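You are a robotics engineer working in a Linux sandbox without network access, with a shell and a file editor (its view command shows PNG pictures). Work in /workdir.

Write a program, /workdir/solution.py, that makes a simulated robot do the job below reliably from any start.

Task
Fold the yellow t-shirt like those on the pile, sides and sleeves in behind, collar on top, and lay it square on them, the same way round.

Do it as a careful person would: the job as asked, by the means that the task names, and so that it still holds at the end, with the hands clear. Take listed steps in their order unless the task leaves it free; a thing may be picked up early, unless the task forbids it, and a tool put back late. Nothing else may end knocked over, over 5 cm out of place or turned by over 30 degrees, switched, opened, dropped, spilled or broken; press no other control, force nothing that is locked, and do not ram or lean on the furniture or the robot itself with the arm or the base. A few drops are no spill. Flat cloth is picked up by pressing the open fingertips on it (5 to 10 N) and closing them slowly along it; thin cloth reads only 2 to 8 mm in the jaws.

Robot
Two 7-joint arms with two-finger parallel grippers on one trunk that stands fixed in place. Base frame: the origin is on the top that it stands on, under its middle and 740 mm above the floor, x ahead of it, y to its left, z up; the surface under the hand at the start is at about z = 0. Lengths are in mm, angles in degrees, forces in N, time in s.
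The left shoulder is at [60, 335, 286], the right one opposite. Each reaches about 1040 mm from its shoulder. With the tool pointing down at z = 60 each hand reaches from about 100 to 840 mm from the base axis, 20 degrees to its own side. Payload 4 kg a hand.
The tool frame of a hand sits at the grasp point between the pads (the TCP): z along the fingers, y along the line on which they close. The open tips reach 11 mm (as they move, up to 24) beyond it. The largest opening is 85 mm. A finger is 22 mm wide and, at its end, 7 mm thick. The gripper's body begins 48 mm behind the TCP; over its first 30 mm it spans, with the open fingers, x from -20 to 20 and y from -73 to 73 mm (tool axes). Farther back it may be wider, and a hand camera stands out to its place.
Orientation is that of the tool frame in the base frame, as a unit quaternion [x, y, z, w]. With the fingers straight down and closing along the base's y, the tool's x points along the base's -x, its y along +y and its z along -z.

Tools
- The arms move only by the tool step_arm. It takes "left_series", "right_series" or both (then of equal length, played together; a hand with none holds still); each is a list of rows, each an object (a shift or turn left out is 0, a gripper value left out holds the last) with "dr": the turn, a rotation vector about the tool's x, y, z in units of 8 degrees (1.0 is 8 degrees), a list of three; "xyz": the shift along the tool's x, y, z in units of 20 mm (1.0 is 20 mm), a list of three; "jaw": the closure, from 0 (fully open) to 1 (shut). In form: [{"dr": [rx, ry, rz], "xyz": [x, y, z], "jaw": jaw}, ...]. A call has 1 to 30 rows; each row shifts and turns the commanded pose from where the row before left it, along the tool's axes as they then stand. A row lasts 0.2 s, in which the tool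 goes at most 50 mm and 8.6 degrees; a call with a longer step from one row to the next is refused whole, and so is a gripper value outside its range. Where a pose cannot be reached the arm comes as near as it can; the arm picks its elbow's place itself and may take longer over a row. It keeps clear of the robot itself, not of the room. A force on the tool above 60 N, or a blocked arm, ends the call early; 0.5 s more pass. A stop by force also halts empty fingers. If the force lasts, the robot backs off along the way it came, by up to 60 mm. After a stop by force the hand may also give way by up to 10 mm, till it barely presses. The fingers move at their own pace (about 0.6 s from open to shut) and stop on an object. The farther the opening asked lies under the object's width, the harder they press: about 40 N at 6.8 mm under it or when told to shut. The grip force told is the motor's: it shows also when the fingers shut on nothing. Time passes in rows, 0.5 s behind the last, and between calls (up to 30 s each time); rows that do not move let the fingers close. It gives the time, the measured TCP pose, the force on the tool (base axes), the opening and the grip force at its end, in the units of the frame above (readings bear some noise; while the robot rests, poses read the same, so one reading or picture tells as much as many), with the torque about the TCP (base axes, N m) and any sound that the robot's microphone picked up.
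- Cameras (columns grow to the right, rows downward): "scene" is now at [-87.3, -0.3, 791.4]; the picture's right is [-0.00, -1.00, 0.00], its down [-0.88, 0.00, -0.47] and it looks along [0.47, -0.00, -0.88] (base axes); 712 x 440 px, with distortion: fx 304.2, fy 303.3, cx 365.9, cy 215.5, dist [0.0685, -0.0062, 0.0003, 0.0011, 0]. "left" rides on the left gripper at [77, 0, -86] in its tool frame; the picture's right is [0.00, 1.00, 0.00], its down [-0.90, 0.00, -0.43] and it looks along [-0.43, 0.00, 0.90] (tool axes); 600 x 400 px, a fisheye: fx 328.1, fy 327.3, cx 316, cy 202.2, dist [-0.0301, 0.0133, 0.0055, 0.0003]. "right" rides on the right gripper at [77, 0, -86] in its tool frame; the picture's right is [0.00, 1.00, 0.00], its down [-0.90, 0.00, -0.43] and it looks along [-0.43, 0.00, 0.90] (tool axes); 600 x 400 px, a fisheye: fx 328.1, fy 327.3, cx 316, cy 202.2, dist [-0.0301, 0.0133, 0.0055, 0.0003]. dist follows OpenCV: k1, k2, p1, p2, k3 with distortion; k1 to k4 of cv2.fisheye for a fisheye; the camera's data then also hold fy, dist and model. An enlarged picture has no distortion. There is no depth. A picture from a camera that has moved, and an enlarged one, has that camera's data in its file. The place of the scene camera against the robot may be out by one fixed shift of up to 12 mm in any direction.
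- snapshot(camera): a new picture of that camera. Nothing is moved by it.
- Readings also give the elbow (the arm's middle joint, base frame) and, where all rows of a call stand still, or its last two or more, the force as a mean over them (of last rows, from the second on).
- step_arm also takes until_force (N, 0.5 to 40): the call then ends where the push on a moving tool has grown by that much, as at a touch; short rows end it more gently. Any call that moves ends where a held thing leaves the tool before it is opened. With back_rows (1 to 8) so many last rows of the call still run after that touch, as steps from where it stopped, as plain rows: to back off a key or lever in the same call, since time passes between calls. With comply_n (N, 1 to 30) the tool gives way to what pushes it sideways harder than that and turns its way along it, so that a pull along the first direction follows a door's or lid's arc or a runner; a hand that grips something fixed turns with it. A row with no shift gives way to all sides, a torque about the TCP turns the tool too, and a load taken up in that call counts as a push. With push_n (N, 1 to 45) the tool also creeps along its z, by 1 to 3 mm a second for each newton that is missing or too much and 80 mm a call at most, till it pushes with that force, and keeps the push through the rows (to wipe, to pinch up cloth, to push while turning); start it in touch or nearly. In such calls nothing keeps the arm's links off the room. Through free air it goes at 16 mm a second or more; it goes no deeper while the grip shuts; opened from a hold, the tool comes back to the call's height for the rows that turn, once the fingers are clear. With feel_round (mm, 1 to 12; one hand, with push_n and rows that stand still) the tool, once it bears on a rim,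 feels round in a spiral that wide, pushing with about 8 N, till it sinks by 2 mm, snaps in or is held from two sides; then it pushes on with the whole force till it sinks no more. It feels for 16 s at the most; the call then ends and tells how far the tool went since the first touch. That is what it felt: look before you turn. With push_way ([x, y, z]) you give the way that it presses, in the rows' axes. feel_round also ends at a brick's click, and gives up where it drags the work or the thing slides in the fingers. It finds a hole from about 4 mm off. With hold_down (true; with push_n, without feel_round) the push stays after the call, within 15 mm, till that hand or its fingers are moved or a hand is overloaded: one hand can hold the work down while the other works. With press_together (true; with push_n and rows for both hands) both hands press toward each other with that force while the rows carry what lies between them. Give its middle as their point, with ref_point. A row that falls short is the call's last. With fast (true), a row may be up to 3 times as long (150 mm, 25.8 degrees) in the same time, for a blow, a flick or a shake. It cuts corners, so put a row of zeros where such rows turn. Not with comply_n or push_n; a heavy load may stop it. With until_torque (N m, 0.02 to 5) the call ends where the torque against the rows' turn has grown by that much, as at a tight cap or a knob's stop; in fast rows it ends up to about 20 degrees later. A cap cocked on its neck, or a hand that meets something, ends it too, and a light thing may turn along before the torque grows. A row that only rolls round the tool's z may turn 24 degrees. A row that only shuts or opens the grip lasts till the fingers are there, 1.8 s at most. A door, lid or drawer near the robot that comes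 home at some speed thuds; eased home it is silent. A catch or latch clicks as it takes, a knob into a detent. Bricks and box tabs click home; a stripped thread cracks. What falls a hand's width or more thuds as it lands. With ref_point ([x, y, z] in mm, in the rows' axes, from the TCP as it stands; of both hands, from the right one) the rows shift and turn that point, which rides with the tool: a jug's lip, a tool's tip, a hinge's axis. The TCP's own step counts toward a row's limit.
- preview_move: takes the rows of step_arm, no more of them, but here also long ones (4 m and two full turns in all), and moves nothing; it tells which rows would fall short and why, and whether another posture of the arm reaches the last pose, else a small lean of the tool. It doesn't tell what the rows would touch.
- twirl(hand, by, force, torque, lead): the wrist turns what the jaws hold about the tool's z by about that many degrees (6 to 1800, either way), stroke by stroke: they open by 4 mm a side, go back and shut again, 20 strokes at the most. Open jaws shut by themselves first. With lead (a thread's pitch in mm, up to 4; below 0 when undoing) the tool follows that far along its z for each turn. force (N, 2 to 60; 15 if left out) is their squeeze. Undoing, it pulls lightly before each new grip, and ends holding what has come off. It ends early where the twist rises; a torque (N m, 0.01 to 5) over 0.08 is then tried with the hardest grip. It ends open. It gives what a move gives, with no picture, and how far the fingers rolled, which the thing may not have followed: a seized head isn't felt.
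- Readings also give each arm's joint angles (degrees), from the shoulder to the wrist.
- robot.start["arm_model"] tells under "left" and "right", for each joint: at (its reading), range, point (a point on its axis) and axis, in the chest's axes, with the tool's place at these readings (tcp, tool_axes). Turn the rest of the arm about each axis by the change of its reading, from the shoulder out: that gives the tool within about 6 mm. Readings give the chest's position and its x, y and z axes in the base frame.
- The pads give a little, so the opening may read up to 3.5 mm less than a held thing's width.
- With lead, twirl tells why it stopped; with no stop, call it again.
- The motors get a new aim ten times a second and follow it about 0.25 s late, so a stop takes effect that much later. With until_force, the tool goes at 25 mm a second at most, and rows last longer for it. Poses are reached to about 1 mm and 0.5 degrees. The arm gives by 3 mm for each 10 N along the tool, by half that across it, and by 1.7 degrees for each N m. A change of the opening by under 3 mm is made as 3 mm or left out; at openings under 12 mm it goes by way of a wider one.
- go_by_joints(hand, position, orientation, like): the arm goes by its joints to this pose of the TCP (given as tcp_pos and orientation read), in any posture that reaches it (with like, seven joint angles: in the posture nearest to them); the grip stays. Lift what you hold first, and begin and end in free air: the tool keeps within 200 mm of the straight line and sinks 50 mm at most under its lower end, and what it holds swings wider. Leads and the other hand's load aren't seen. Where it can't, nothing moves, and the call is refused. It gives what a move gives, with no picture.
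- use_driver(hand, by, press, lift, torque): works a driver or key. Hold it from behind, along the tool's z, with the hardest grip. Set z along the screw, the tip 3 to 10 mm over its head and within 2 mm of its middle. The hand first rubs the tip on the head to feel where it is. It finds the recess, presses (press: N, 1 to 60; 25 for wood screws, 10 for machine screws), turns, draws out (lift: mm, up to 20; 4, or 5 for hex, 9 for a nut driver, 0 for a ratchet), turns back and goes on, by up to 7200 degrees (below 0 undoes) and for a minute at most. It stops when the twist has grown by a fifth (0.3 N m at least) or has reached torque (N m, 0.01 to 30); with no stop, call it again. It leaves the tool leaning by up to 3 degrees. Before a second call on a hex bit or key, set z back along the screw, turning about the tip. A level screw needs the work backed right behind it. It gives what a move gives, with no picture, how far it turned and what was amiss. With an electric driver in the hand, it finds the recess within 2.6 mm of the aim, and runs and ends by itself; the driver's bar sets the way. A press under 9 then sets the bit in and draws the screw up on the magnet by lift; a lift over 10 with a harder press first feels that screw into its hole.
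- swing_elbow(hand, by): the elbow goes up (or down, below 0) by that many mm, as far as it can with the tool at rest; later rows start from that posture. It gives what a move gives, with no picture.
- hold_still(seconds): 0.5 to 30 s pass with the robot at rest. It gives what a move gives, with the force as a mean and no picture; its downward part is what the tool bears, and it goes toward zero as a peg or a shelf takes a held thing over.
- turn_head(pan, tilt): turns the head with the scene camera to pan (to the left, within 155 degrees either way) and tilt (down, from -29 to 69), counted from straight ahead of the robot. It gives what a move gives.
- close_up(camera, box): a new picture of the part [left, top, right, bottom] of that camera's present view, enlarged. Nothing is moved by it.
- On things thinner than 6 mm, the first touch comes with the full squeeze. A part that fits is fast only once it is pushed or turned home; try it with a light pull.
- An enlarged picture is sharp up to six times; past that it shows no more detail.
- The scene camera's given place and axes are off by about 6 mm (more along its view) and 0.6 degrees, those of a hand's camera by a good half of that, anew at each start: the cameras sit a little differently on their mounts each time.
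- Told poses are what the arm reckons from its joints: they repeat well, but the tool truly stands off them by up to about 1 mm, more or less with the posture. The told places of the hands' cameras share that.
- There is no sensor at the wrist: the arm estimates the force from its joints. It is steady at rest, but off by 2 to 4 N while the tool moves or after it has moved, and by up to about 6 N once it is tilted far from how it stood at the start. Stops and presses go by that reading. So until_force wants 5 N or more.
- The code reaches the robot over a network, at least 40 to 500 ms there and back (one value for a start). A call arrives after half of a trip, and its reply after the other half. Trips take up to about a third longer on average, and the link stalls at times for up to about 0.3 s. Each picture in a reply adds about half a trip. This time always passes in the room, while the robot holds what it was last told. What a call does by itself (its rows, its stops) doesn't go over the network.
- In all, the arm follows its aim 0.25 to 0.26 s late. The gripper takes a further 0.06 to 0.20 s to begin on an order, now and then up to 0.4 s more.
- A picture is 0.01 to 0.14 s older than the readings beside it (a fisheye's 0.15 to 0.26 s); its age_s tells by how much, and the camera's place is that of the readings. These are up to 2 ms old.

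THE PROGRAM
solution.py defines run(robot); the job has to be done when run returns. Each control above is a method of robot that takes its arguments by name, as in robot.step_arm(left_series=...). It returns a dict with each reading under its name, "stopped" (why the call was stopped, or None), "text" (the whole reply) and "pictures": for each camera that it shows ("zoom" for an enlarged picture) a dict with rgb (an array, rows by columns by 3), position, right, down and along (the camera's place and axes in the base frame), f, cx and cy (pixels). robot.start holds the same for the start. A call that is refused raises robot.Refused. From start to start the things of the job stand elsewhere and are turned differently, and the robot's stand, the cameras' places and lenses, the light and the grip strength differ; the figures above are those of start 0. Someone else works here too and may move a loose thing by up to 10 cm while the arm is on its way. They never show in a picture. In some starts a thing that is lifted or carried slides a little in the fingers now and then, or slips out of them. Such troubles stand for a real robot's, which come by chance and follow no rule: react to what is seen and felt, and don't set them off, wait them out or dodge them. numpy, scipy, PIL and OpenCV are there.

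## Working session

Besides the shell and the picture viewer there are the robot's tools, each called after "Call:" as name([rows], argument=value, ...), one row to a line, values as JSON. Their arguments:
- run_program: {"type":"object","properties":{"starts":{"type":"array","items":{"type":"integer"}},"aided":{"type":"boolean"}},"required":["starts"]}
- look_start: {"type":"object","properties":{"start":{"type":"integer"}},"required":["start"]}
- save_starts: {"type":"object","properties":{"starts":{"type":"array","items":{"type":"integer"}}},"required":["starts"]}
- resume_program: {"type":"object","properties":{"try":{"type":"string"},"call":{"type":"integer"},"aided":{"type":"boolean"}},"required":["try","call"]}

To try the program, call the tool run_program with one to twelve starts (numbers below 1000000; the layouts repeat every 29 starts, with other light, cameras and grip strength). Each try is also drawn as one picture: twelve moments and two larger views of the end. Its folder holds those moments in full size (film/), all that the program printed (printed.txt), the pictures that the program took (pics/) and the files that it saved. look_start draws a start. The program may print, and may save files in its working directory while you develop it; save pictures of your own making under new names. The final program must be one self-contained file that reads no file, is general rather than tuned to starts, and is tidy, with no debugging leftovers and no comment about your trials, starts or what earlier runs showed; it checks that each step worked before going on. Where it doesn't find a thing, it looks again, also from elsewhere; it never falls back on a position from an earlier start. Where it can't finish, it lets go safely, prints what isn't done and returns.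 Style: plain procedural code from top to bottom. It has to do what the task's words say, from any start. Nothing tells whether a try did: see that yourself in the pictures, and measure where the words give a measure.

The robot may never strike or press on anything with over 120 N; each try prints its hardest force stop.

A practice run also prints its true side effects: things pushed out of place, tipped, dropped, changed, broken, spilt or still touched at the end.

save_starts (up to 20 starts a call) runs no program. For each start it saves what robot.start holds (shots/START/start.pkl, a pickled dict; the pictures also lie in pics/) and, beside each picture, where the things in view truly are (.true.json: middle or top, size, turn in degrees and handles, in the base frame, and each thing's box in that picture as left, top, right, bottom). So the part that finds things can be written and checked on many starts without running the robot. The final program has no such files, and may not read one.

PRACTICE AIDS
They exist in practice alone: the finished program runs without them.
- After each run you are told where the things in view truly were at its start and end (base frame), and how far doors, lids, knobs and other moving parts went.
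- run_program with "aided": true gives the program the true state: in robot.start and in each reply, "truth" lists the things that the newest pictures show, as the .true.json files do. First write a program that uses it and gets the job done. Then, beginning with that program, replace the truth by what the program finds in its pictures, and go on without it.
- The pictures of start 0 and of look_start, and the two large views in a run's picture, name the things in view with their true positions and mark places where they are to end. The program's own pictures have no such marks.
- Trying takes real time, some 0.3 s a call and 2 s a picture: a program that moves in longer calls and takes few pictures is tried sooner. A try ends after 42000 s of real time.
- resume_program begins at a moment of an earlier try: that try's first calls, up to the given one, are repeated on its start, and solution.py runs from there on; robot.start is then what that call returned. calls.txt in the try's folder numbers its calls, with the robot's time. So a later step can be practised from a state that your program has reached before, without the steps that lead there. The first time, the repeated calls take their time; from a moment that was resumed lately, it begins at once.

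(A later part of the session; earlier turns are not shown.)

View /workdir/v/a.jpg

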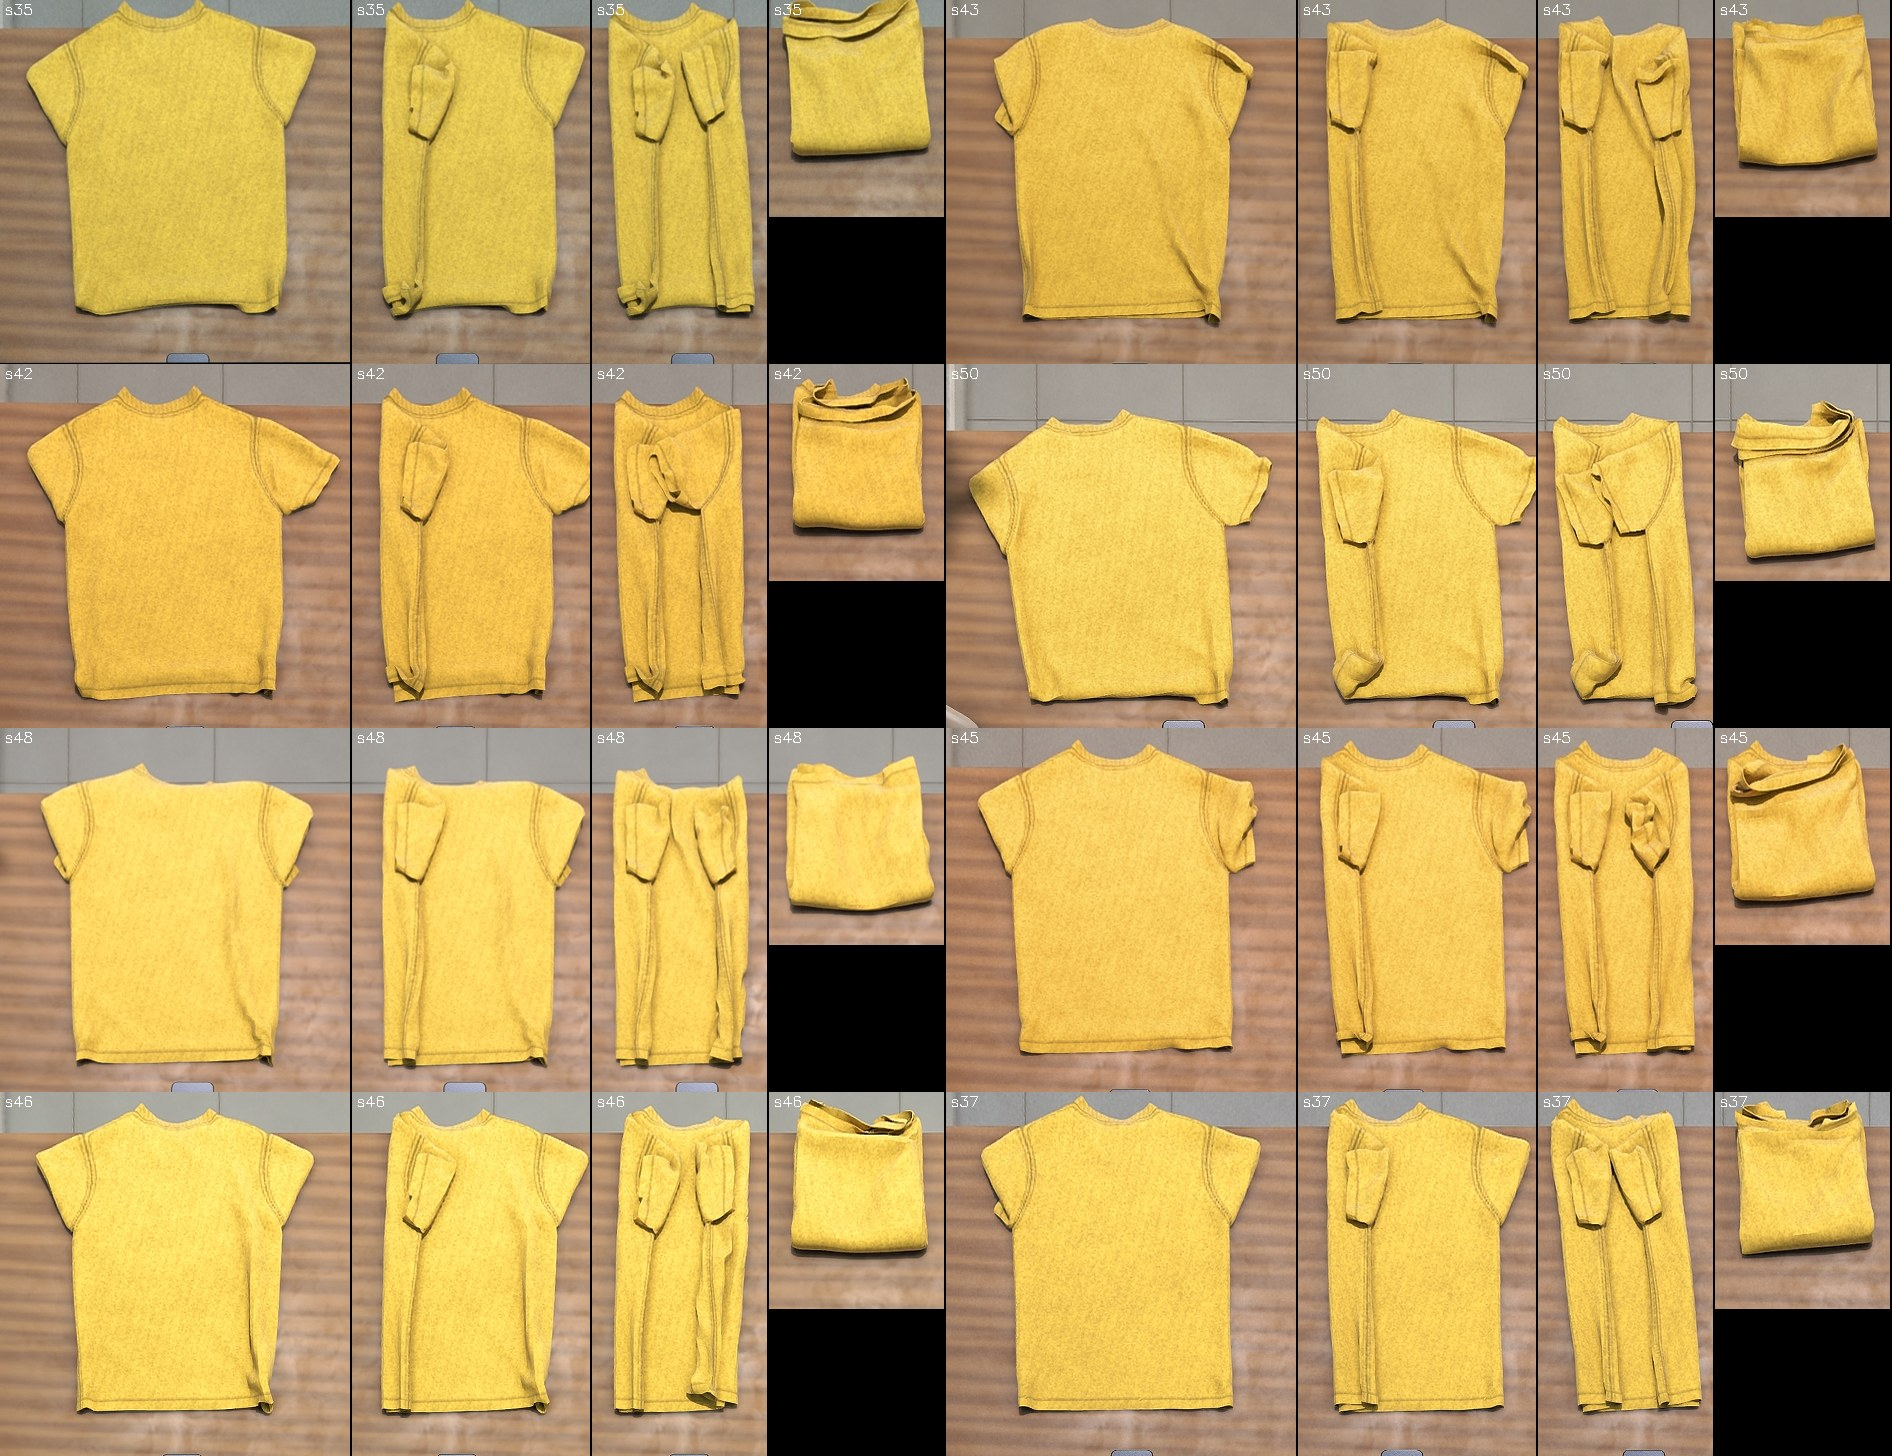

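```bash
cd /workdir; ls; cat steps.py
```

```text
base.py
base_009.py
base_old.py
crop.py
exp.py
exp_009.py
exp_old.py
fake.py
fake2.py
fin.py
hang.py
last.py
lg.sh
mk.sh
mont.py
motion.py
old010
old011
pics
rowsof.py
runs
shots
sight.py
solution.py
start0
starts.py
steps.py
t1.py
t2.py
t3.py
t4.py
t5.py
t6.py
t7.py
t8.py
t9.py
tools.py
v
vis.py


# ---------------------------------------------------------------- looking

HEAD_POSES = ((0, 52), (-25, 52), (25, 52), (0, 66), (-45, 60))


def snapshot(camera):
    return S['robot'].snapshot(camera=camera)['pictures'][camera]


def shift():
    """What the hands' cameras have found the scene camera to be off by."""
    return np.median(S['shifts'], 0) if S['shifts'] else np.zeros(2)


def corrected(p):
    return {**p, 'position': p['position'] + np.r_[shift(), 0], 'shift': shift()}


def views():
    """Scene pictures: straight ahead first, then from other poses of the head."""
    for pan, tilt in HEAD_POSES:
        if S['head'] != (pan, tilt):
            log('  head', pan, tilt)  #D
            call('turn_head', pan=pan, tilt=tilt)
            S['head'] = pan, tilt
        p = snapshot('scene')
        if 'edge seen' not in S:
            S['edge seen'] = table_edge(p)
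        S['edge'] = S['edge seen'] + shift()[0]
        yield corrected(p)


def note_pile(p):
    """Keeps the pile's place and size up to date, and tells whether this picture shows all of it."""
    pile = find_pile(p)
    log('  pile', pile)  #D
    if pile is None:
        return False
    S['pile sizes'].append([pile['width'], pile['length']])
    width, length = np.median(S['pile sizes'], 0)
    if max(abs(pile['width'] - width), abs(pile['length'] - length)) > 8:
        return False
    S['pile'] = {**pile, 'width': width, 'length': length}
    return True


def look_for_pile():
    if not any(note_pile(p) for p in views()):
        raise Trouble('the pile is not to be seen')
    return S['pile']


def look(z):
    """The shirt at the level z, from an enlarged scene picture."""
    for p in views():
        pts = see_shirt(p, z)['points']
        if np.sum(pts[:, 0] < S['edge'] - 4) < 8000:
            continue
        middle, half = (pts.min(0) + pts.max(0)) / 2, np.maximum(np.ptp(pts, axis=0) / 2 + 40, [270, 350])
        uv = project(p, [[*(middle + half * [a, b]), 0] for a in (-1, 1) for b in (-1, 1)])
        box = np.r_[np.maximum(uv.min(0), 0), np.minimum(uv.max(0), np.array(p['rgb'].shape[1::-1]) - 1)]
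        S['picture'] = corrected(S['robot'].close_up(camera='scene', box=box.astype(int).tolist())['pictures']['zoom'])
        shirt = see_shirt(S['picture'], z)
        if len(shirt['points']) > len(pts) / 2:
            return shirt
    raise Trouble('the yellow shirt is not to be seen on the table')


def measure(z, span, width, folded):
    """Looks at the shirt and checks that it has this width and that nothing sticks out at its folded sides."""
    pts = look(z)['points']
    f = frame(pts, S['flat']['axis'], span)
    uv = local(f, pts)
    bulge = max([np.percentile(side * uv[:, 0], 99.95) - f['width'] / 2 for side in folded], default=0)
    log('measure', f, 'wanted', round(width), 'bulge', round(bulge), [(np.percentile(uv[abs(uv[:, 1] - v) < 5, 0], [0.5, 99.5]).round().tolist() if np.sum(abs(uv[:, 1] - v) < 5) > 50 else None) for v in (20, 60, 120, 200, 280, 350)])  #D
    if abs(f['width'] - width) > 22 or bulge > 17:
        raise Trouble('the last fold does not lie as it should')
    return f, uv


def sag():
    """How far the edge of the hanging shirt sags between the hands."""
    left, right = S['left'], S['right']
    ys, zs = np.arange(left[1] + 120, right[1] - 120, -2.), np.arange(left[2] + 40, 0, -2.)
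    cloth = largest(is_yellow(colours(snapshot('scene'), left[0], ys, zs[:, None])))
    return 2.0 * np.argmax(cloth[:, 85:-85], axis=0).max(initial=0) - 40


def fit_on_pile(shirt):
    """By how much the shirt's collar end lies to the side of the pile's, and whether a good part of the pile lies bare."""
    aside = border(local(S['pile'], shirt['points']), 0, 0.78 * S['pile']['length']).mean()
    return aside, largest(pile_colour(top_view(S['picture'], PILE_TOP)), 35).any()


# ---------------------------------------------------------------- taking hold and letting go

def pinch(plan, gap, inward=None, level=4.0, slope=0):
    """Presses the open fingertips on the cloth and closes them along it; with inward, the finger on that side stays put.
    Gives how far each hand found the cloth from where the scene camera showed it."""
    low, ground, found = {}, {}, {}
    fingertips = [[x, y, tip_reach(gap)] for x in (-11, 11) for y in (-gap / 2, gap / 2)]
    for h in HANDS:
        a = low[h] = plan[h].copy()
        a[:2] += 6 * np.clip(a[4:] / 5, -1, 1) * abs(unit(a[4:]))
        if inward:
            a[4:] += slope * inward[h]
        a[:2] -= 20 * tool_axis(a)[:2]
        feet = rotation(a).apply(fingertips)
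        ground[h] = PILE_TOP * over_pile(a[:2] + feet[:, :2]).any()
        a[2] = ground[h] + 0.8 - feet[:, 2].min()
    travel({h: a + 80 * UP for h, a in low.items()}, gap)
    for h in HANDS:
        raise_elbow(h)
    if has_moved(snapshot('scene')):
        raise Missed('the shirt has been moved')
    for h in HANDS:
        found[h], agreement = register(snapshot(h), plan[h][:2], ground[h] + level)
        log('  register', h, found[h], round(float(agreement), 2), ground[h])  #D
        if agreement < 0.55 or abs(found[h]).max() > 40:
            raise Missed('the shirt is not where it was seen')
        if agreement > 0.96 and norm(found[h]) < 25:
            S['shifts'].append(S['picture']['shift'] + found[h])
        low[h][:2] += found[h]
    move({h: [a + 20 * UP, a + 7 * UP, a] for h, a in low.items()})
    show('pressed')  #D
    # The tips reach further as they close, so the hand rises to keep their push even.
    paths, gaps = {}, np.linspace(gap, 0, 5)[1:]
    for h, a in low.items():
        ease = np.clip((S['last'][h + '_wrist_force'][2] - 8) * 0.3, -1.5, 10)
        rise = [max(tip_reach(g), tip_reach(gaps[0]) + 1.05 * i) - tip_reach(gap) + ease for i, g in enumerate(gaps)]
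        rise += [rise[-1] + z for z in (1.05, 2.1, 9)]
        way = np.r_[inward[h] * (gap / 2 - 2), 0, 0, 0, 0] if inward else np.zeros(6)
        paths[h] = [a + z * UP + way * min(1, (i + 1) / 4) for i, z in enumerate(rise)]
    play(paths, dict(enumerate(gaps)))
    show('pinched')  #D
    if not all(holds(h) for h in HANDS):
        raise Missed('the fingers did not catch the cloth')
    return found


def carry(goals, step=48.0):
    move(goals, step=step)
    if not all(holds(h) for h in HANDS):
        raise Trouble('the cloth has slipped out of a hand')


def release(way, gap, hands=HANDS):
    """Opens the jaws, draws them off the cloth by way and parks the hands."""
    def place(h, stage):
        out, up, upright = stage
        return tips(S[h]) + np.r_[np.multiply(way, out), min(up, max(30, 230 - S[h][2]))], S[h][3], S[h][4:] * (1 - upright)

    stages = [(0, 1.1, 0), (0, 2.2, 0), (.4, 3.3, 0), (.8, 6, 0), (1, 25, 0), (1, 125, .4)]
    move(course(hands, place, stages), gap, strict=False)
    park(hands)
    show('clear')  #D


def work_place(span):
    """y at which cloth of this width is laid out, clear of the pile."""
    return max(S['pile']['origin'][1] + max(360, 145 + span / 2), min(10, 160 - span / 2))


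def let_go():
    """After a failed step: lays what is still held down in the middle of the table and parks the hands."""
    for h in HANDS:
        sync(h)
    held = [h for h in HANDS if holds(h) and S[h][2] > 70]
    free = [h for h in HANDS if h not in held]
    if free:
        release([0, 0], 50, free)
    if held:
        middle, z = np.mean([S[h][:2] for h in held], 0), max(330, *(S[h][2] for h in held))
        y = work_place(0)
        stages = [(*middle, z), (440, y, z), (360, y, 200), (200, y, 50)]
        move(course(held, lambda h, p: (p + np.r_[S[h][:2] - middle, 0], S[h][3], np.zeros(2)), stages), strict=False)
        release([0, 0], 50, held)


# ---------------------------------------------------------------- spreading the shirt out

def corner_pairs(shirt, hem):
    """The pairs of corners that the shirt may be held by, as (kind, left hand's, right hand's, cost). The hem is the best."""
    pts = shirt['points']
    hull = cv2.convexHull(pts[pts[:, 0] < S['edge'] - 4].astype(np.float32))[:, 0].astype(float)
    a, b = hull[list(np.unravel_index(np.argmax(norm(hull[:, None] - hull)), (len(hull),) * 2))]
    c = hull[np.argmax(abs((hull - a) @ left_of(b - a)))]
    pairs = [('ends', *ends[::order], cost) for *ends, cost in ((a, b, 400), (a, c, 700), (b, c, 700)) for order in (1, -1)]
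    if hem:
        way = unit(hem[1] - hem[0])
        known = [('side', farthest(hull, left_of(way) - way), hem[0], 110),
                 ('side', hem[1], farthest(hull, left_of(way) + way), 110)]
        if 0.81 < norm(hem[1] - hem[0]) / (2 * BODY[0, 0]) < 1.1:
            known.append(('hem', hem[0], hem[1], 0))
        pairs += [(kind, b, a, cost) for kind, a, b, cost in known] if face_up(shirt) else known
    return [pair for pair in pairs if norm(pair[1] - pair[2]) > 100]


def plan_hold(pts, kind, a, b):
    """Plans a pinch of corner a by the left hand and of corner b by the right.
    The hem is pinched across the side seams, any other corner from both its edges."""
    way, turn = unit(b - a), wrap(90 - bearing(a - b))
    camera, grips = S['picture']['position'], {}
    inward = {h: SIDE[h] * way for h in HANDS} if kind == 'hem' else None
    for h, corner in zip(HANDS, (a, b)):
        if inward:
            spot, across, then = corner + 14 * (inward[h] + left_of(way)), bearing(left_of(way)), turn
        else:
            into = unit(pts[norm(pts - corner) < 45].mean(0) - corner)
            spot, across, then = corner + 16 * into, bearing(into), turn + wrap(-90 * SIDE[h] - bearing(into) - turn)
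        raised = spot + (camera[:2] - spot) * PILE_TOP / camera[2]
        grips[h] = raised if over_pile(raised) else spot, across, then
    plan, cost = plan_pinch(grips, 10 if inward else 40)
    overhang = max(0, max(plan[h][0] for h in HANDS) - S['edge'] + 18)
    cost += 0.3 * abs(turn) + 4 * max(0, abs(turn) - 125) + 30 * overhang
    return cost, plan, {h: plan[h][3] + grips[h][2] for h in HANDS}, inward


def spread_out(kind, yaws):
    """Lifts the shirt, lets it hang beyond the table's far edge and draws it back over that edge.
    Gives where the held corners are laid down."""
    left, right = tips(S['left'])[:2], tips(S['right'])[:2]
    start, edge = 90 + wrap(bearing(left - right) - 90), S['edge']
    span, splay = norm(left - right) + (9 if kind == 'hem' else 25), 0 if kind == 'hem' else 35
    y = work_place(span)

    def rising(h, z, k):
        middle = (left + right) / 2 * (1 - k) + np.array([470, y]) * k
        p = middle + SIDE[h] * heading(start + (90 - start) * k) * (norm(left - right) * (1 - k) + span * k) / 2
        return aim(h, [*p, z], S[h][3] * (1 - k) + yaws[h] * k, S[h][4:] * (1 - k))

    def level(h, x, z, k):
        return aim(h, [x, y + SIDE[h] * span / 2, z], yaws[h] + k * splay * SIDE[h])

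    carry({h: [rising(h, z, k) for z, k in ((106, 0), (266, .33), (386, .67), (456, 1))] for h in HANDS})
    show('lifted')  #D
    if kind == 'hem': spoil('hang')  #D
    if kind == 'ends' and span < 400:
        span += np.clip(sag() - 15, 0, 40)
    clear_of_shoulder = 135 + np.clip(y + span / 2 - 235, 0, 70)
    x = max(clear_of_shoulder, edge - {'ends': 400, 'side': 345, 'hem': 390}[kind])
    stages = [(edge + 70, 436, 0), (edge + 50, 126, 0), (edge - 80, 51, .3), (x + 50, 24, 1), (x, 14, 1)]
    carry({h: [level(h, *stage) for stage in stages] for h in HANDS})
    show('laid')  #D
    release([-10, 0], 50)
    return np.array([[x, y + span / 2], [x, y - span / 2]])


def unfold():
    """Takes the shirt by two corners and spreads it, by better corners each time, till it lies flat."""
    if 'pile' not in S:
        look_for_pile()
    expected = None
    while True:
        note_pile(next(views()))
        shirt = look(4)
        hem = find_hem(shirt, expected)
        S['flat'] = lies_flat(shirt, hem)
        if S['flat']:
            return
        options = []
        for kind, a, b, cost in corner_pairs(shirt, hem):
            effort, *hold = plan_hold(shirt['points'], kind, a, b)
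            again = all(norm(S['corners'] - corner).min() < 70 for corner in (a, b))
            log('  option', kind, a, b, round(cost + effort), again)  #D
            options.append((cost + effort + 500 * again, kind, np.array([a, b]), *hold))
        if not options or S['holds left'] == 0:
            raise Trouble('the shirt does not come to lie flat')
        _, kind, corners, plan, yaws, inward = min(options, key=lambda option: option[0])
        log('chosen', kind, plan, yaws)  #D
        S['holds left'] -= 1
        S['corners'] = corners
        pinch(plan, 40 if inward else 50, inward)
        S['corners'] = spread_out(kind, yaws)
        expected = {'hem': S['corners'].mean(0), 'side': S['corners'].mean(0) + [130, 190], 'ends': None}[kind]


# ---------------------------------------------------------------- folding and stacking

def pinch_edge(f, spots, inward, gap, slack, level=4.0, slope=0):
    """Pinches an edge of the shirt at these spots in its own axes, with the jaws closing toward inward."""
    plan, cost = plan_pinch({h: (world(f, spots[h]), bearing(left_of(inward)), 0) for h in HANDS}, slack)
    log('edge', spots, plan, round(cost))  #D
    if cost > 400:
        raise Trouble('the shirt lies out of easy reach')
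    return pinch(plan, gap, {h: inward for h in HANDS}, level, slope)


def turn_over(travels, inward, leans, level):
    """Carries the held edge over in a low arc, each hand by its own distance."""
    def place(h, k):
        z = level + 0.4 * (travels[h] + 10) * (1 - abs(2 * k - 1) ** 1.6)
        return np.r_[tips(S[h])[:2] + inward * travels[h] * k, z], S[h][3], S[h][4:] * (1 - k) - inward * leans[h] * k

    carry(course(HANDS, place, np.linspace(.1, 1, 10)))
    show('over')  #D


def fold_side(side):
    """Folds the left (1) or, after it, the right (-1) side with its sleeve onto the back."""
    width, gap = S['pile']['width'] - 2, 30
    flap = (S['flat']['width'] - width) / 2
    f, uv = measure(6, 200, S['flat']['width'] - flap * (side < 0), [1] if side < 0 else [])
    uv = uv[world(f, uv)[:, 0] < S['edge'] - 25] * [side, 1]
    inward, crease = -side * left_of(f['axis']), f['width'] / 2 - flap
    far, near = HANDS[::side]
    creases = {far: crease, near: crease - 5}
    other_side = border(uv, 0, 300, 30)[0]
    if side < 0:
        creases[far] = (crease + other_side + width + 4) / 2
    shoulder = uv[(uv[:, 1] > 270) & (uv[:, 1] < 380)]
    sleeve = shoulder[np.argmax(shoulder[:, 0] - 0.15 * abs(shoulder[:, 1] - 345))]
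    above_hem = border(uv, 1, f['width'] / 2 - 22, 6)[0] + 45
    edge = {far: sleeve, near: np.array([border(uv, 0, above_hem)[1], above_hem])}
    found = pinch_edge(f, {h: (edge[h] - [gap / 2 - 5, 0]) * [side, 1] for h in HANDS}, inward, gap, 15)
    travels = {h: 2 * (world(f, [side * creases[h], 0]) + found[h] - tips(S[h])[:2]) @ inward - 10 for h in HANDS}
    turn_over(travels, inward, {far: 35, near: 0}, 14)
    release(30 * inward, 30)


def end_spots(uv, from_side, from_end):
    """Where the hands take the near end of the folded strip."""
    across = dict(zip(HANDS[::-1], border(uv, 0, from_side + 7) + [from_side, -from_side]))
    return {h: (u, border(uv, 1, u)[0] + from_end) for h, u in across.items()}


def fold_up():
    """Lays the hem onto the shoulders. The bend is set short of the pile's length, since lifting it rolls it toward the hem."""
    f, uv = measure(8, 360, S['pile']['width'], [1, -1])
    spoil('strip')  #D
    spots, bend = end_spots(uv, 20, 14), S['flat']['length'] - S['pile']['length'] + V['bend']
    found = pinch_edge(f, spots, f['axis'], 40, 15, 9, 4)
    travels = {h: 2 * (bend - local(f, tips(S[h])[:2] - found[h])[1]) - 50 for h in HANDS}
    turn_over(travels, f['axis'], {h: 35 for h in HANDS}, 22)
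    uv = local(f, look(10)['points'])
    pull = {h: np.clip(2 * (bend - border(uv, 1, spots[h][0])[0]) - 6, -5, 60) for h in HANDS}
    log('bend', bend, pull)  #D
    carry(course(HANDS, lambda h, k: (tips(S[h]) + np.r_[k * pull[h] * f['axis'], 0], S[h][3], S[h][4:]), (.5, 1)))
    release(30 * f['axis'], 30)


def way_onto_pile(pile, aside):
    """Goals that lower the hanging shirt onto the pile's collar end, so far aside, and lay it out toward the folded end."""
    apart = tips(S['left'])[:2] - tips(S['right'])[:2]
    hang, turn = pile['length'] - 25, wrap(bearing(-pile['axis']) + 90 - bearing(apart))
    if abs(turn) > 60:
        raise Trouble("the hands cannot turn the shirt the pile's way round")

    def place(h, stage):
        v, z, lean, k = stage
        at = {g: np.r_[world(pile, [k * aside - SIDE[g] * norm(apart) / 2, v]), PILE_TOP + z] for g in HANDS}
        lean = pile['axis'] * lean
        if h == 'right' and V['mirror']:
            # The cloth hangs straight if this hand leans against the lean that the other needs for its reach.
            lean[1] += min(20, lean[1] - aim('left', at['left'], 0, lean)[5])
        return at[h], S[h][3] + turn, lean

    return course(HANDS, place, [(hang + 45, hang + 52, 22, 1), (hang + 45, hang + 27, 22, 1), (hang + 30, hang + 2, 22, 1),
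                                 (50, 47, 34, .2), (V['end'], 24, 40, 0)])


def stack():
    """Takes the folded shirt by its bend and lays it on the pile, which turns it collar up."""
    f, uv = measure(14, 160, S['pile']['width'], [1, -1])
    if not -55 < f['length'] - S['pile']['length'] < 35:
        raise Trouble('the hem does not lie on the shoulders')
    pinch_edge(f, end_spots(uv, 26, V['gap'] / 2 - 6), f['axis'], V['gap'], 10, 14, 10)
    hang = S['pile']['length'] - 25
    carry(course(HANDS, lambda h, s: (np.r_[tips(S[h])[:2] + s[0] * f['axis'], s[1]], S[h][3], S[h][4:] / 2),
                 [(0.3 * hang, 0.6 * hang), (0.4 * hang, hang + 90)]))
    show('up')  #D
    spoil('up')  #D
    lifted, aside = {h: S[h] for h in HANDS}, 0
    for tries_left in (2, 1, 0):
        pile = look_for_pile()
        goals = way_onto_pile(pile, aside)
        carry({h: g[:1] for h, g in goals.items()}, 35)
        show('across')  #D
        carry({h: g[1:] for h, g in goals.items()}, 30)
        show('stacked')  #D
        off, bare = fit_on_pile(look(PILE_TOP + 18))
        log('fit', off, bare)  #D
        if (abs(off) < 12 and not bare) or tries_left == 0:
            break
        aside = np.clip(aside - off, -35, 35)
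        carry({h: g[-2::-1] + [lifted[h]] for h, g in goals.items()}, 30)
    release(-45 * pile['axis'], 34)


def check_pile():
    """Checks that the shirt lies face up and square on the pile."""
    pile, shirt = S['pile'], look(PILE_TOP + 18)
    aside, bare = fit_on_pile(shirt)
    u, v = local(pile, shirt['points']).T
    folded_end = local(pile, see_shirt(S['picture'], PILE_TOP + 35)['points'])[:, 1].min()
    beyond = np.array([-u.min() - pile['width'] / 2, u.max() - pile['width'] / 2, -folded_end, v.max() - pile['length']])
    log('final', aside, bare, beyond, face_up(shirt))  #D
    move({'right': [aim('right', [*world(pile, [0, 100]), 346], 0)]}, 85); snapshot('right'); park(['right'])  #D
    spoil('pile')  #D
    if bare or not face_up(shirt) or abs(aside) > 25 or abs(beyond).max() > 33:
        raise Trouble('the shirt does not lie neatly on the pile')


STEPS = (('spreading the shirt out', unfold),
         ('folding its left side in', lambda: fold_side(1)),
         ('folding its right side in', lambda: fold_side(-1)),
         ('folding its hem up', fold_up),
         ('laying it on the pile', stack),
         ('confirming that it lies neatly there', check_pile))


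def run(robot):
    S.clear()
    S.update({'robot': robot, 'last': robot.start, 'head': None, 'shifts': [], 'pile sizes': [],
              'corners': np.zeros((1, 2)), 'holds left': 14})
    S['t0'] = time.time(); variant(robot)  #D
    for h in HANDS:
        sync(h)
    park(HANDS)
    done = 0
    for _ in range(6):
        try:
            while done < len(STEPS):
                STEPS[done][1]()
                done += 1
            print('Done: the yellow shirt lies folded on the pile, collar up.')
            return
        except Trouble as trouble:
            print(f'Trouble in {STEPS[done][0]}: {trouble}')
            log('TROUBLE', trouble); show('end'); snapshot('scene')  #D
            let_go()
            if not isinstance(trouble, Missed):
                if S['holds left'] < 3:
                    break
                done = 0
    print('Not done: ' + ', '.join(name for name, _ in STEPS[done:]) + '.')
```

```bash
cd /workdir; cat sight.py; cat starts.py; cat mk.sh
```

```text
# ---------------------------------------------------------------- reading the pictures

X1, Y1 = 700, 650  # The far left corner of the views from above.
PILE_TOP = 40.0
# The flat shirt's body from hem to collar, as (to the left, along); its armpits' height and its whole length.
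BODY = np.array([[157, 0], [160, 246], [144, 389], [69, 423], [-69, 423], [-144, 389], [-160, 246], [-157, 0]])
ARMPIT, LENGTH = 248, 437


def project(p, P):
    """Pixels at which the picture p shows the points P."""
    d = np.asarray(P, float) - p['position']
    z = np.maximum(d @ p['along'], 1e-3)
    x, y, k = d @ p['right'] / z, d @ p['down'] / z, p.get('dist')
    if p.get('model') == 'fisheye':
        r = np.maximum(np.hypot(x, y), 1e-9)
        t = np.arctan(r)
        s = t * (1 + k[0] * t ** 2 + k[1] * t ** 4 + k[2] * t ** 6 + k[3] * t ** 8) / r
        x, y = x * s, y * s
    elif k is not None:
        r2 = np.minimum(x * x + y * y, 4)
        s = 1 + k[0] * r2 + k[1] * r2 ** 2 + k[4] * r2 ** 3
        x, y = x * s + 2 * k[2] * x * y + k[3] * (r2 + 2 * x * x), y * s + k[2] * (r2 + 2 * y * y) + 2 * k[3] * x * y
    return np.stack([p['cx'] + p['f'] * x, p['cy'] + p.get('fy', p['f']) * y], -1)


def colours(p, X, Y, Z):
    uv = project(p, np.stack(np.broadcast_arrays(X, Y, Z), -1)).astype(np.float32)
    return cv2.remap(p['rgb'], uv[..., 0], uv[..., 1], cv2.INTER_LINEAR)


def top_view(p, z=4.0):
    """The level z as seen from straight above, a pixel to the millimetre."""
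    return colours(p, X1 - np.arange(750.)[:, None], Y1 - np.arange(1300.), z)


def is_yellow(rgb):
    hue, sat, val = cv2.cvtColor(cv2.GaussianBlur(rgb, (0, 0), 1.0), cv2.COLOR_RGB2HSV).astype(int).transpose(2, 0, 1)
    return (hue >= 20) & (hue <= 36) & (sat > np.where((val > 225) & (hue > 22), 80, 140)) & (val > 40)


def chroma(rgb):
    """Red and blue against green, which shadows leave as they are."""
    c = np.log(cv2.GaussianBlur(rgb, (0, 0), 1.5) + np.float32(8))
    return c[..., ::2] - c[..., 1:2]


def largest(mask, narrowest=5):
    mask = cv2.morphologyEx(mask.astype(np.uint8), cv2.MORPH_OPEN, np.ones((narrowest, narrowest), np.uint8))
    n, labels, stats, _ = cv2.connectedComponentsWithStats(mask)
    return (labels == 1 + np.argmax(stats[1:, 4])).astype(np.uint8) if n > 1 else mask


def contours(mask):
    return cv2.findContours(mask, cv2.RETR_EXTERNAL, cv2.CHAIN_APPROX_NONE)[0]


def filled(mask):
    return cv2.drawContours(np.zeros_like(mask), contours(mask), -1, 1, -1)


def points(mask):
    return [X1, Y1] - np.argwhere(mask).astype(float)


def farthest(pts, way):
    s = pts @ unit(way)
    return pts[s > s.max() - 2].mean(0)


def frame(pts, axis, span):
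    """Measures a shape that lies roughly along axis, by the first span mm of its sides."""
    for _ in range(3):
        u, v = pts @ left_of(axis), pts @ axis
        rows = v.min() + np.linspace(min(28, 0.2 * np.ptp(v)), min(span, 0.93 * np.ptp(v)), 24)
        sides = np.array([np.percentile(u[abs(v - r) < 3], [0.5, 99.5]) for r in rows])
        middle = sides.mean(1)
        slope = np.median((middle[12:] - middle[:12]) / (rows[12:] - rows[:12]))
        centre, width = np.median(middle), np.median(np.diff(sides))
        near = np.median([v[abs(u - centre - c * width) < 3].min() for c in np.linspace(-.35, .35, 9)])
        origin = near * axis + centre * left_of(axis)
        axis = unit(axis + slope * left_of(axis))
    return {'origin': origin, 'axis': axis, 'width': width, 'length': np.percentile(v, 99.9) - near}


def local(f, pts):
    """(to the left, along) in a measured shape's own axes."""
    return (pts - f['origin']) @ np.array([left_of(f['axis']), f['axis']]).T


def world(f, uv):
    return f['origin'] + np.asarray(uv, float) @ np.array([left_of(f['axis']), f['axis']])


def border(uv, axis, at, half=10):
    """Where a shape begins and ends along one of its own axes, in a band at this place on the other."""
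    band = uv[abs(uv[:, 1 - axis] - at) <= half, axis]
    if len(band) < 100:
        raise Trouble('the shirt has not the shape that it should have')
    return np.percentile(band, [0.7, 99.3])


def table_edge(p):
    """x of the table's far edge."""
    view = top_view(p, 0)[:X1 - 330, Y1 - 250:Y1 + 180]
    rows = np.nanmedian(np.where(is_yellow(view)[..., None], np.nan, chroma(view)), axis=1)
    return X1 - 4 - np.nanargmax(norm(rows[8:] - rows[:-8]))


def pile_colour(view):
    """Where the view shows the colour of the largest patch on the table that is neither wood, grey nor yellow."""
    c = chroma(view)
    free = (filled(largest(is_yellow(view))) == 0) & ~is_yellow(view) & (view.max(2) > 45) & (norm(c) > 0.3)
    free[:int(X1 - S['edge'] - 10)] = free[X1 - 120:] = False
    if not S['pile sizes'] and free.sum() > 20000:
        wood = np.median(c[free], 0)
        patch = largest(free & (norm(c - wood) > 0.3), 25)
        if patch.sum() > 15000:
            S['colours'] = wood, np.median(c[patch > 0], 0)
    wood, top = S.get('colours', np.zeros((2, 2)))
    return free & (norm(c - top) < 0.5 * norm(top - wood))


def find_pile(p):
    """The pile's top shirt, measured from its blunt folded end toward its collar."""
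    pts = points(filled(largest(pile_colour(top_view(p, PILE_TOP - 4)), 7)))
    if len(pts) < 15000:
        return None
    _, sides, angle = cv2.minAreaRect(pts.astype(np.float32))
    axis = heading(angle + 90 * np.argmax(sides))
    s = pts @ axis
    ends = np.sum(s < s.min() + 14), np.sum(s > s.max() - 14)
    pile = frame(pts, axis if ends[0] > ends[1] else -axis, 175)
    whole = len(pts) > 0.85 * pile['width'] * pile['length'] and max(ends) > 1.2 * min(ends)
    return pile if whole else None


def over_pile(pts):
    u, v = local(S['pile'], pts).T
    return (abs(u) < S['pile']['width'] / 2 + 8) & (v > -8) & (v < S['pile']['length'] + 15)


def see_shirt(p, z):
    view = top_view(p, z)
    mask = filled(largest(is_yellow(view)))
    return {'view': view, 'mask': mask, 'points': points(mask)}


def face_up(shirt):
    """Whether the blue of the print on the shirt's front shows."""
    c = chroma(shirt['view'])
    hull = cv2.fillConvexPoly(np.zeros_like(shirt['mask']), cv2.convexHull(cv2.findNonZero(shirt['mask'])), 1)
    return np.sum(points(hull & (c[..., 1] > c[..., 0] + 0.2))[:, 0] < S['edge'] - 5) > 500


def straight_edges(mask):
    """The long straight runs of the outline, each with the shape on its left."""
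    outline = [X1, Y1] - max(contours(mask), key=len)[:, 0, ::-1].astype(float)
    n, runs = len(outline), []
    free = np.ones(n, bool)
    while len(runs) < 5:
        found = []
        for i in range(0, n, 8):
            for j in ((i + 70) % n, (i + 130) % n):
                if free[i] and free[j]:
                    on = np.roll((abs((outline - outline[i]) @ left_of(unit(outline[j] - outline[i]))) < 6) & free, -i)
                    found.append((i + np.arange(-np.argmin(on[::-1]), max(1, np.argmin(on)))) % n)
        run = max(found, key=lambda r: norm(outline[r[0]] - outline[r[-1]]), default=[0])
        if norm(outline[run[0]] - outline[run[-1]]) < 150:
            break
        free[run] = False
        runs.append(outline[run])
    return runs


def stitching(view, run):
    """How much darker, in per cent, a seam is that runs just inside this edge."""
    inside = cv2.blur(run, (1, 21))[:, None] + np.arange(7, 32)[:, None] * left_of(unit(run[-1] - run[0]))
    at = ([X1, Y1] - inside).astype(np.float32)
    across = cv2.remap(view[..., :2].sum(2, dtype=np.float32), at[..., 1], at[..., 0], cv2.INTER_LINEAR) + 1
    parts = np.array([part.mean(0) / part.mean() for part in np.array_split(across, len(run) // 35)])
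    return 100 * max(0, np.median((np.minimum(parts[:, :-10], parts[:, 10:]) - parts[:, 5:-5]).max(1)))


def find_hem(shirt, expected):
    """The hem's two ends, with the cloth on the left of the way from the first to the second."""
    runs = straight_edges(shirt['mask'])
    scores = [stitching(shirt['view'], r) + 5 * (expected is not None and norm(r.mean(0) - expected) < 80) for r in runs]
    log('  edges', [(r[0].tolist(), r[-1].tolist(), round(float(s), 1)) for r, s in zip(runs, scores)])  #D
    if max(scores, default=0) < 5:
        return None
    run, pts = runs[np.argmax(scores)], shirt['points']
    way = unit(run[-1] - run[0])
    return [farthest(pts[norm(pts - end) < 75], sign * way - left_of(way)) for end, sign in ((run[0], -1), (run[-1], 1))]


def lies_flat(shirt, hem):
    """The shirt's own axes and size if it lies spread out, face down, with its hem toward the robot."""
    if hem is None or face_up(shirt) or abs(wrap(bearing(hem[1] - hem[0]) + 90)) > 25:
        return None
    f = frame(shirt['points'], left_of(unit(hem[1] - hem[0])), 200)
    body = cv2.fillPoly(np.zeros_like(shirt['mask']), [([Y1, X1] - world(f, BODY)[:, ::-1]).astype(np.int32)], 1)
    body[:int(X1 - S['edge'] + 5)] = 0
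    uv = local(f, shirt['points'])
    sleeves = uv[(abs(uv[:, 0]) > f['width'] / 2 + 18) & (uv[:, 1] > 190)]
    log('  flat?', f, round((body & shirt['mask']).sum() / max(body.sum(), 1), 3), 'sleeves', uv[:, 0].max().round(), uv[:, 0].min().round(), sleeves[:, 1].min() if len(sleeves) else None)  #D
    whole = (body & shirt['mask']).sum() > 0.88 * body.sum() and 0.88 < f['width'] / (2 * BODY[0, 0]) < 1.08
    if not whole or len(np.unique(sleeves[:, 0] > 0)) < 2 or world(f, [0, 330])[0] > S['edge']:
        return None
    if world(f, [0, f['length']])[0] > S['edge'] + 8:
        return {**f, 'length': LENGTH - np.clip(ARMPIT - sleeves[:, 1].min(), 0, 35)}
    return {**f, 'length': f['length'] + 3}


def register(p, spot, z, spread=40.0, reach=42):
    """By how much a hand's camera sees the cloth round this spot shifted against the last look, and how well the two agree."""
    def patch(picture, half):
        g = half - np.arange(2. * half)
        return colours(picture, spot[0] + g[:, None], spot[1] + g, z)

    half = int(2.25 * spread)
    near, g = patch(p, half), np.arange(-half, half)
    weight = np.exp(-(g[:, None] ** 2 + g ** 2) / (2 * spread ** 2))
    weight *= cv2.erode((cv2.GaussianBlur(near, (0, 0), 1.5).max(2) > 60).astype(np.uint8), np.ones((7, 7), np.uint8))
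    seen = (2.0 * is_yellow(near) - 1) * weight / max(weight.sum(), 1)
    wide = 2.0 * is_yellow(patch(S['picture'], half + reach)) - 1
    score = cv2.matchTemplate(wide.astype(np.float32), seen.astype(np.float32), cv2.TM_CCORR)
    g = np.arange(-reach, reach + 1)
    i, j = np.unravel_index(np.argmax(score - 2e-5 * (g[:, None] ** 2 + g ** 2)), score.shape)
    return np.array([g[i], g[j]], float), score[i, j]


def has_moved(p):
    """Whether this scene picture shows cloth where there was none at the last look."""
    before, now = top_view(S['picture']), top_view({**p, 'position': S['picture']['position']})
    was = cv2.dilate(is_yellow(before).astype(np.uint8), np.ones((17, 17), np.uint8))
    return largest(is_yellow(now) & (was == 0) & (before.max(2) > 0)).sum() > 600
STARTS = [[437, 142, 314, 429, -166, 355], [505, 281, 269, 453, -80, 312], [539, 67, 295, 403, -220, 363], [419, 466, 343, 458, -34, 258], [456, 57, 365, 499, -320, 287], [436, 145, 356, 423, -180, 319], [426, 173, 352, 439, -136, 294], [541, 430, 255, 376, 18, 336], [424, 178, 321, 432, -156, 293], [367, 277, 355, 450, -96, 295], [433, 152, 308, 433, -155, 338], [463, 445, 333, 376, -10, 306], [463, 285, 314, 455, -64, 273], [432, 156, 356, 487, -241, 310], [426, 172, 344, 480, -254, 262], [435, 148, 301, 481, -252, 298], [431, 161, 339, 440, -135, 321], [430, 163, 321, 440, -134, 350], [450, 94, 310, 437, -324, 255], [483, 355, 356, 446, -111, 263], [431, 159, 265, 495, -225, 294], [467, 419, 325, 375, 28, 358], [481, 470, 291, 456, -58, 265], [495, 299, 339, 373, -50, 294], [496, 221, 300, 412, -204, 357], [467, 278, 265, 373, -45, 322], [456, 53, 366, 458, -293, 353], [487, 402, 292, 535, -95, 258], [385, 251, 312, 374, -37, 316]]  #D
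V = {}  #D
def variant(robot):  #D
    p = np.array(robot.start['left_tcp_pos'] + robot.start['right_tcp_pos'])  #D
    i = int(np.argmin(norm(np.array(STARTS) - p)))  #D
    order = [6, 8, 10, 11, 13, 14, 16, 17, 19, 20, 21, 23]  #D
    k = order.index(i) if i in order else 0  #D
    V.update((dict(gap=36, bend=10, end=20), dict(gap=44, bend=14, end=24))[k % 3 == 2], mirror=k % 2 == 0, spoil={8: 'hang', 9: 'strip', 10: 'up', 11: 'pile'}.get(k))  #D
    log(i, V)  #D
def spoil(at):  #D
    if V['spoil'] == at:  #D
        V['spoil'] = None  #D
        if at in ('hang', 'up'):  #D
            move({'left': [S['left'] + UP * k for k in range(1, 6)]}, 50)  #D
        raise Trouble('spoiled at ' + at)  #D
# mk.sh: development build;  mk.sh final: without the lines marked #D
cat motion.py sight.py steps.py starts.py > solution.py
if [ "$1" = final ]; then grep -v '#D$' solution.py > s.tmp && mv s.tmp solution.py; fi
```

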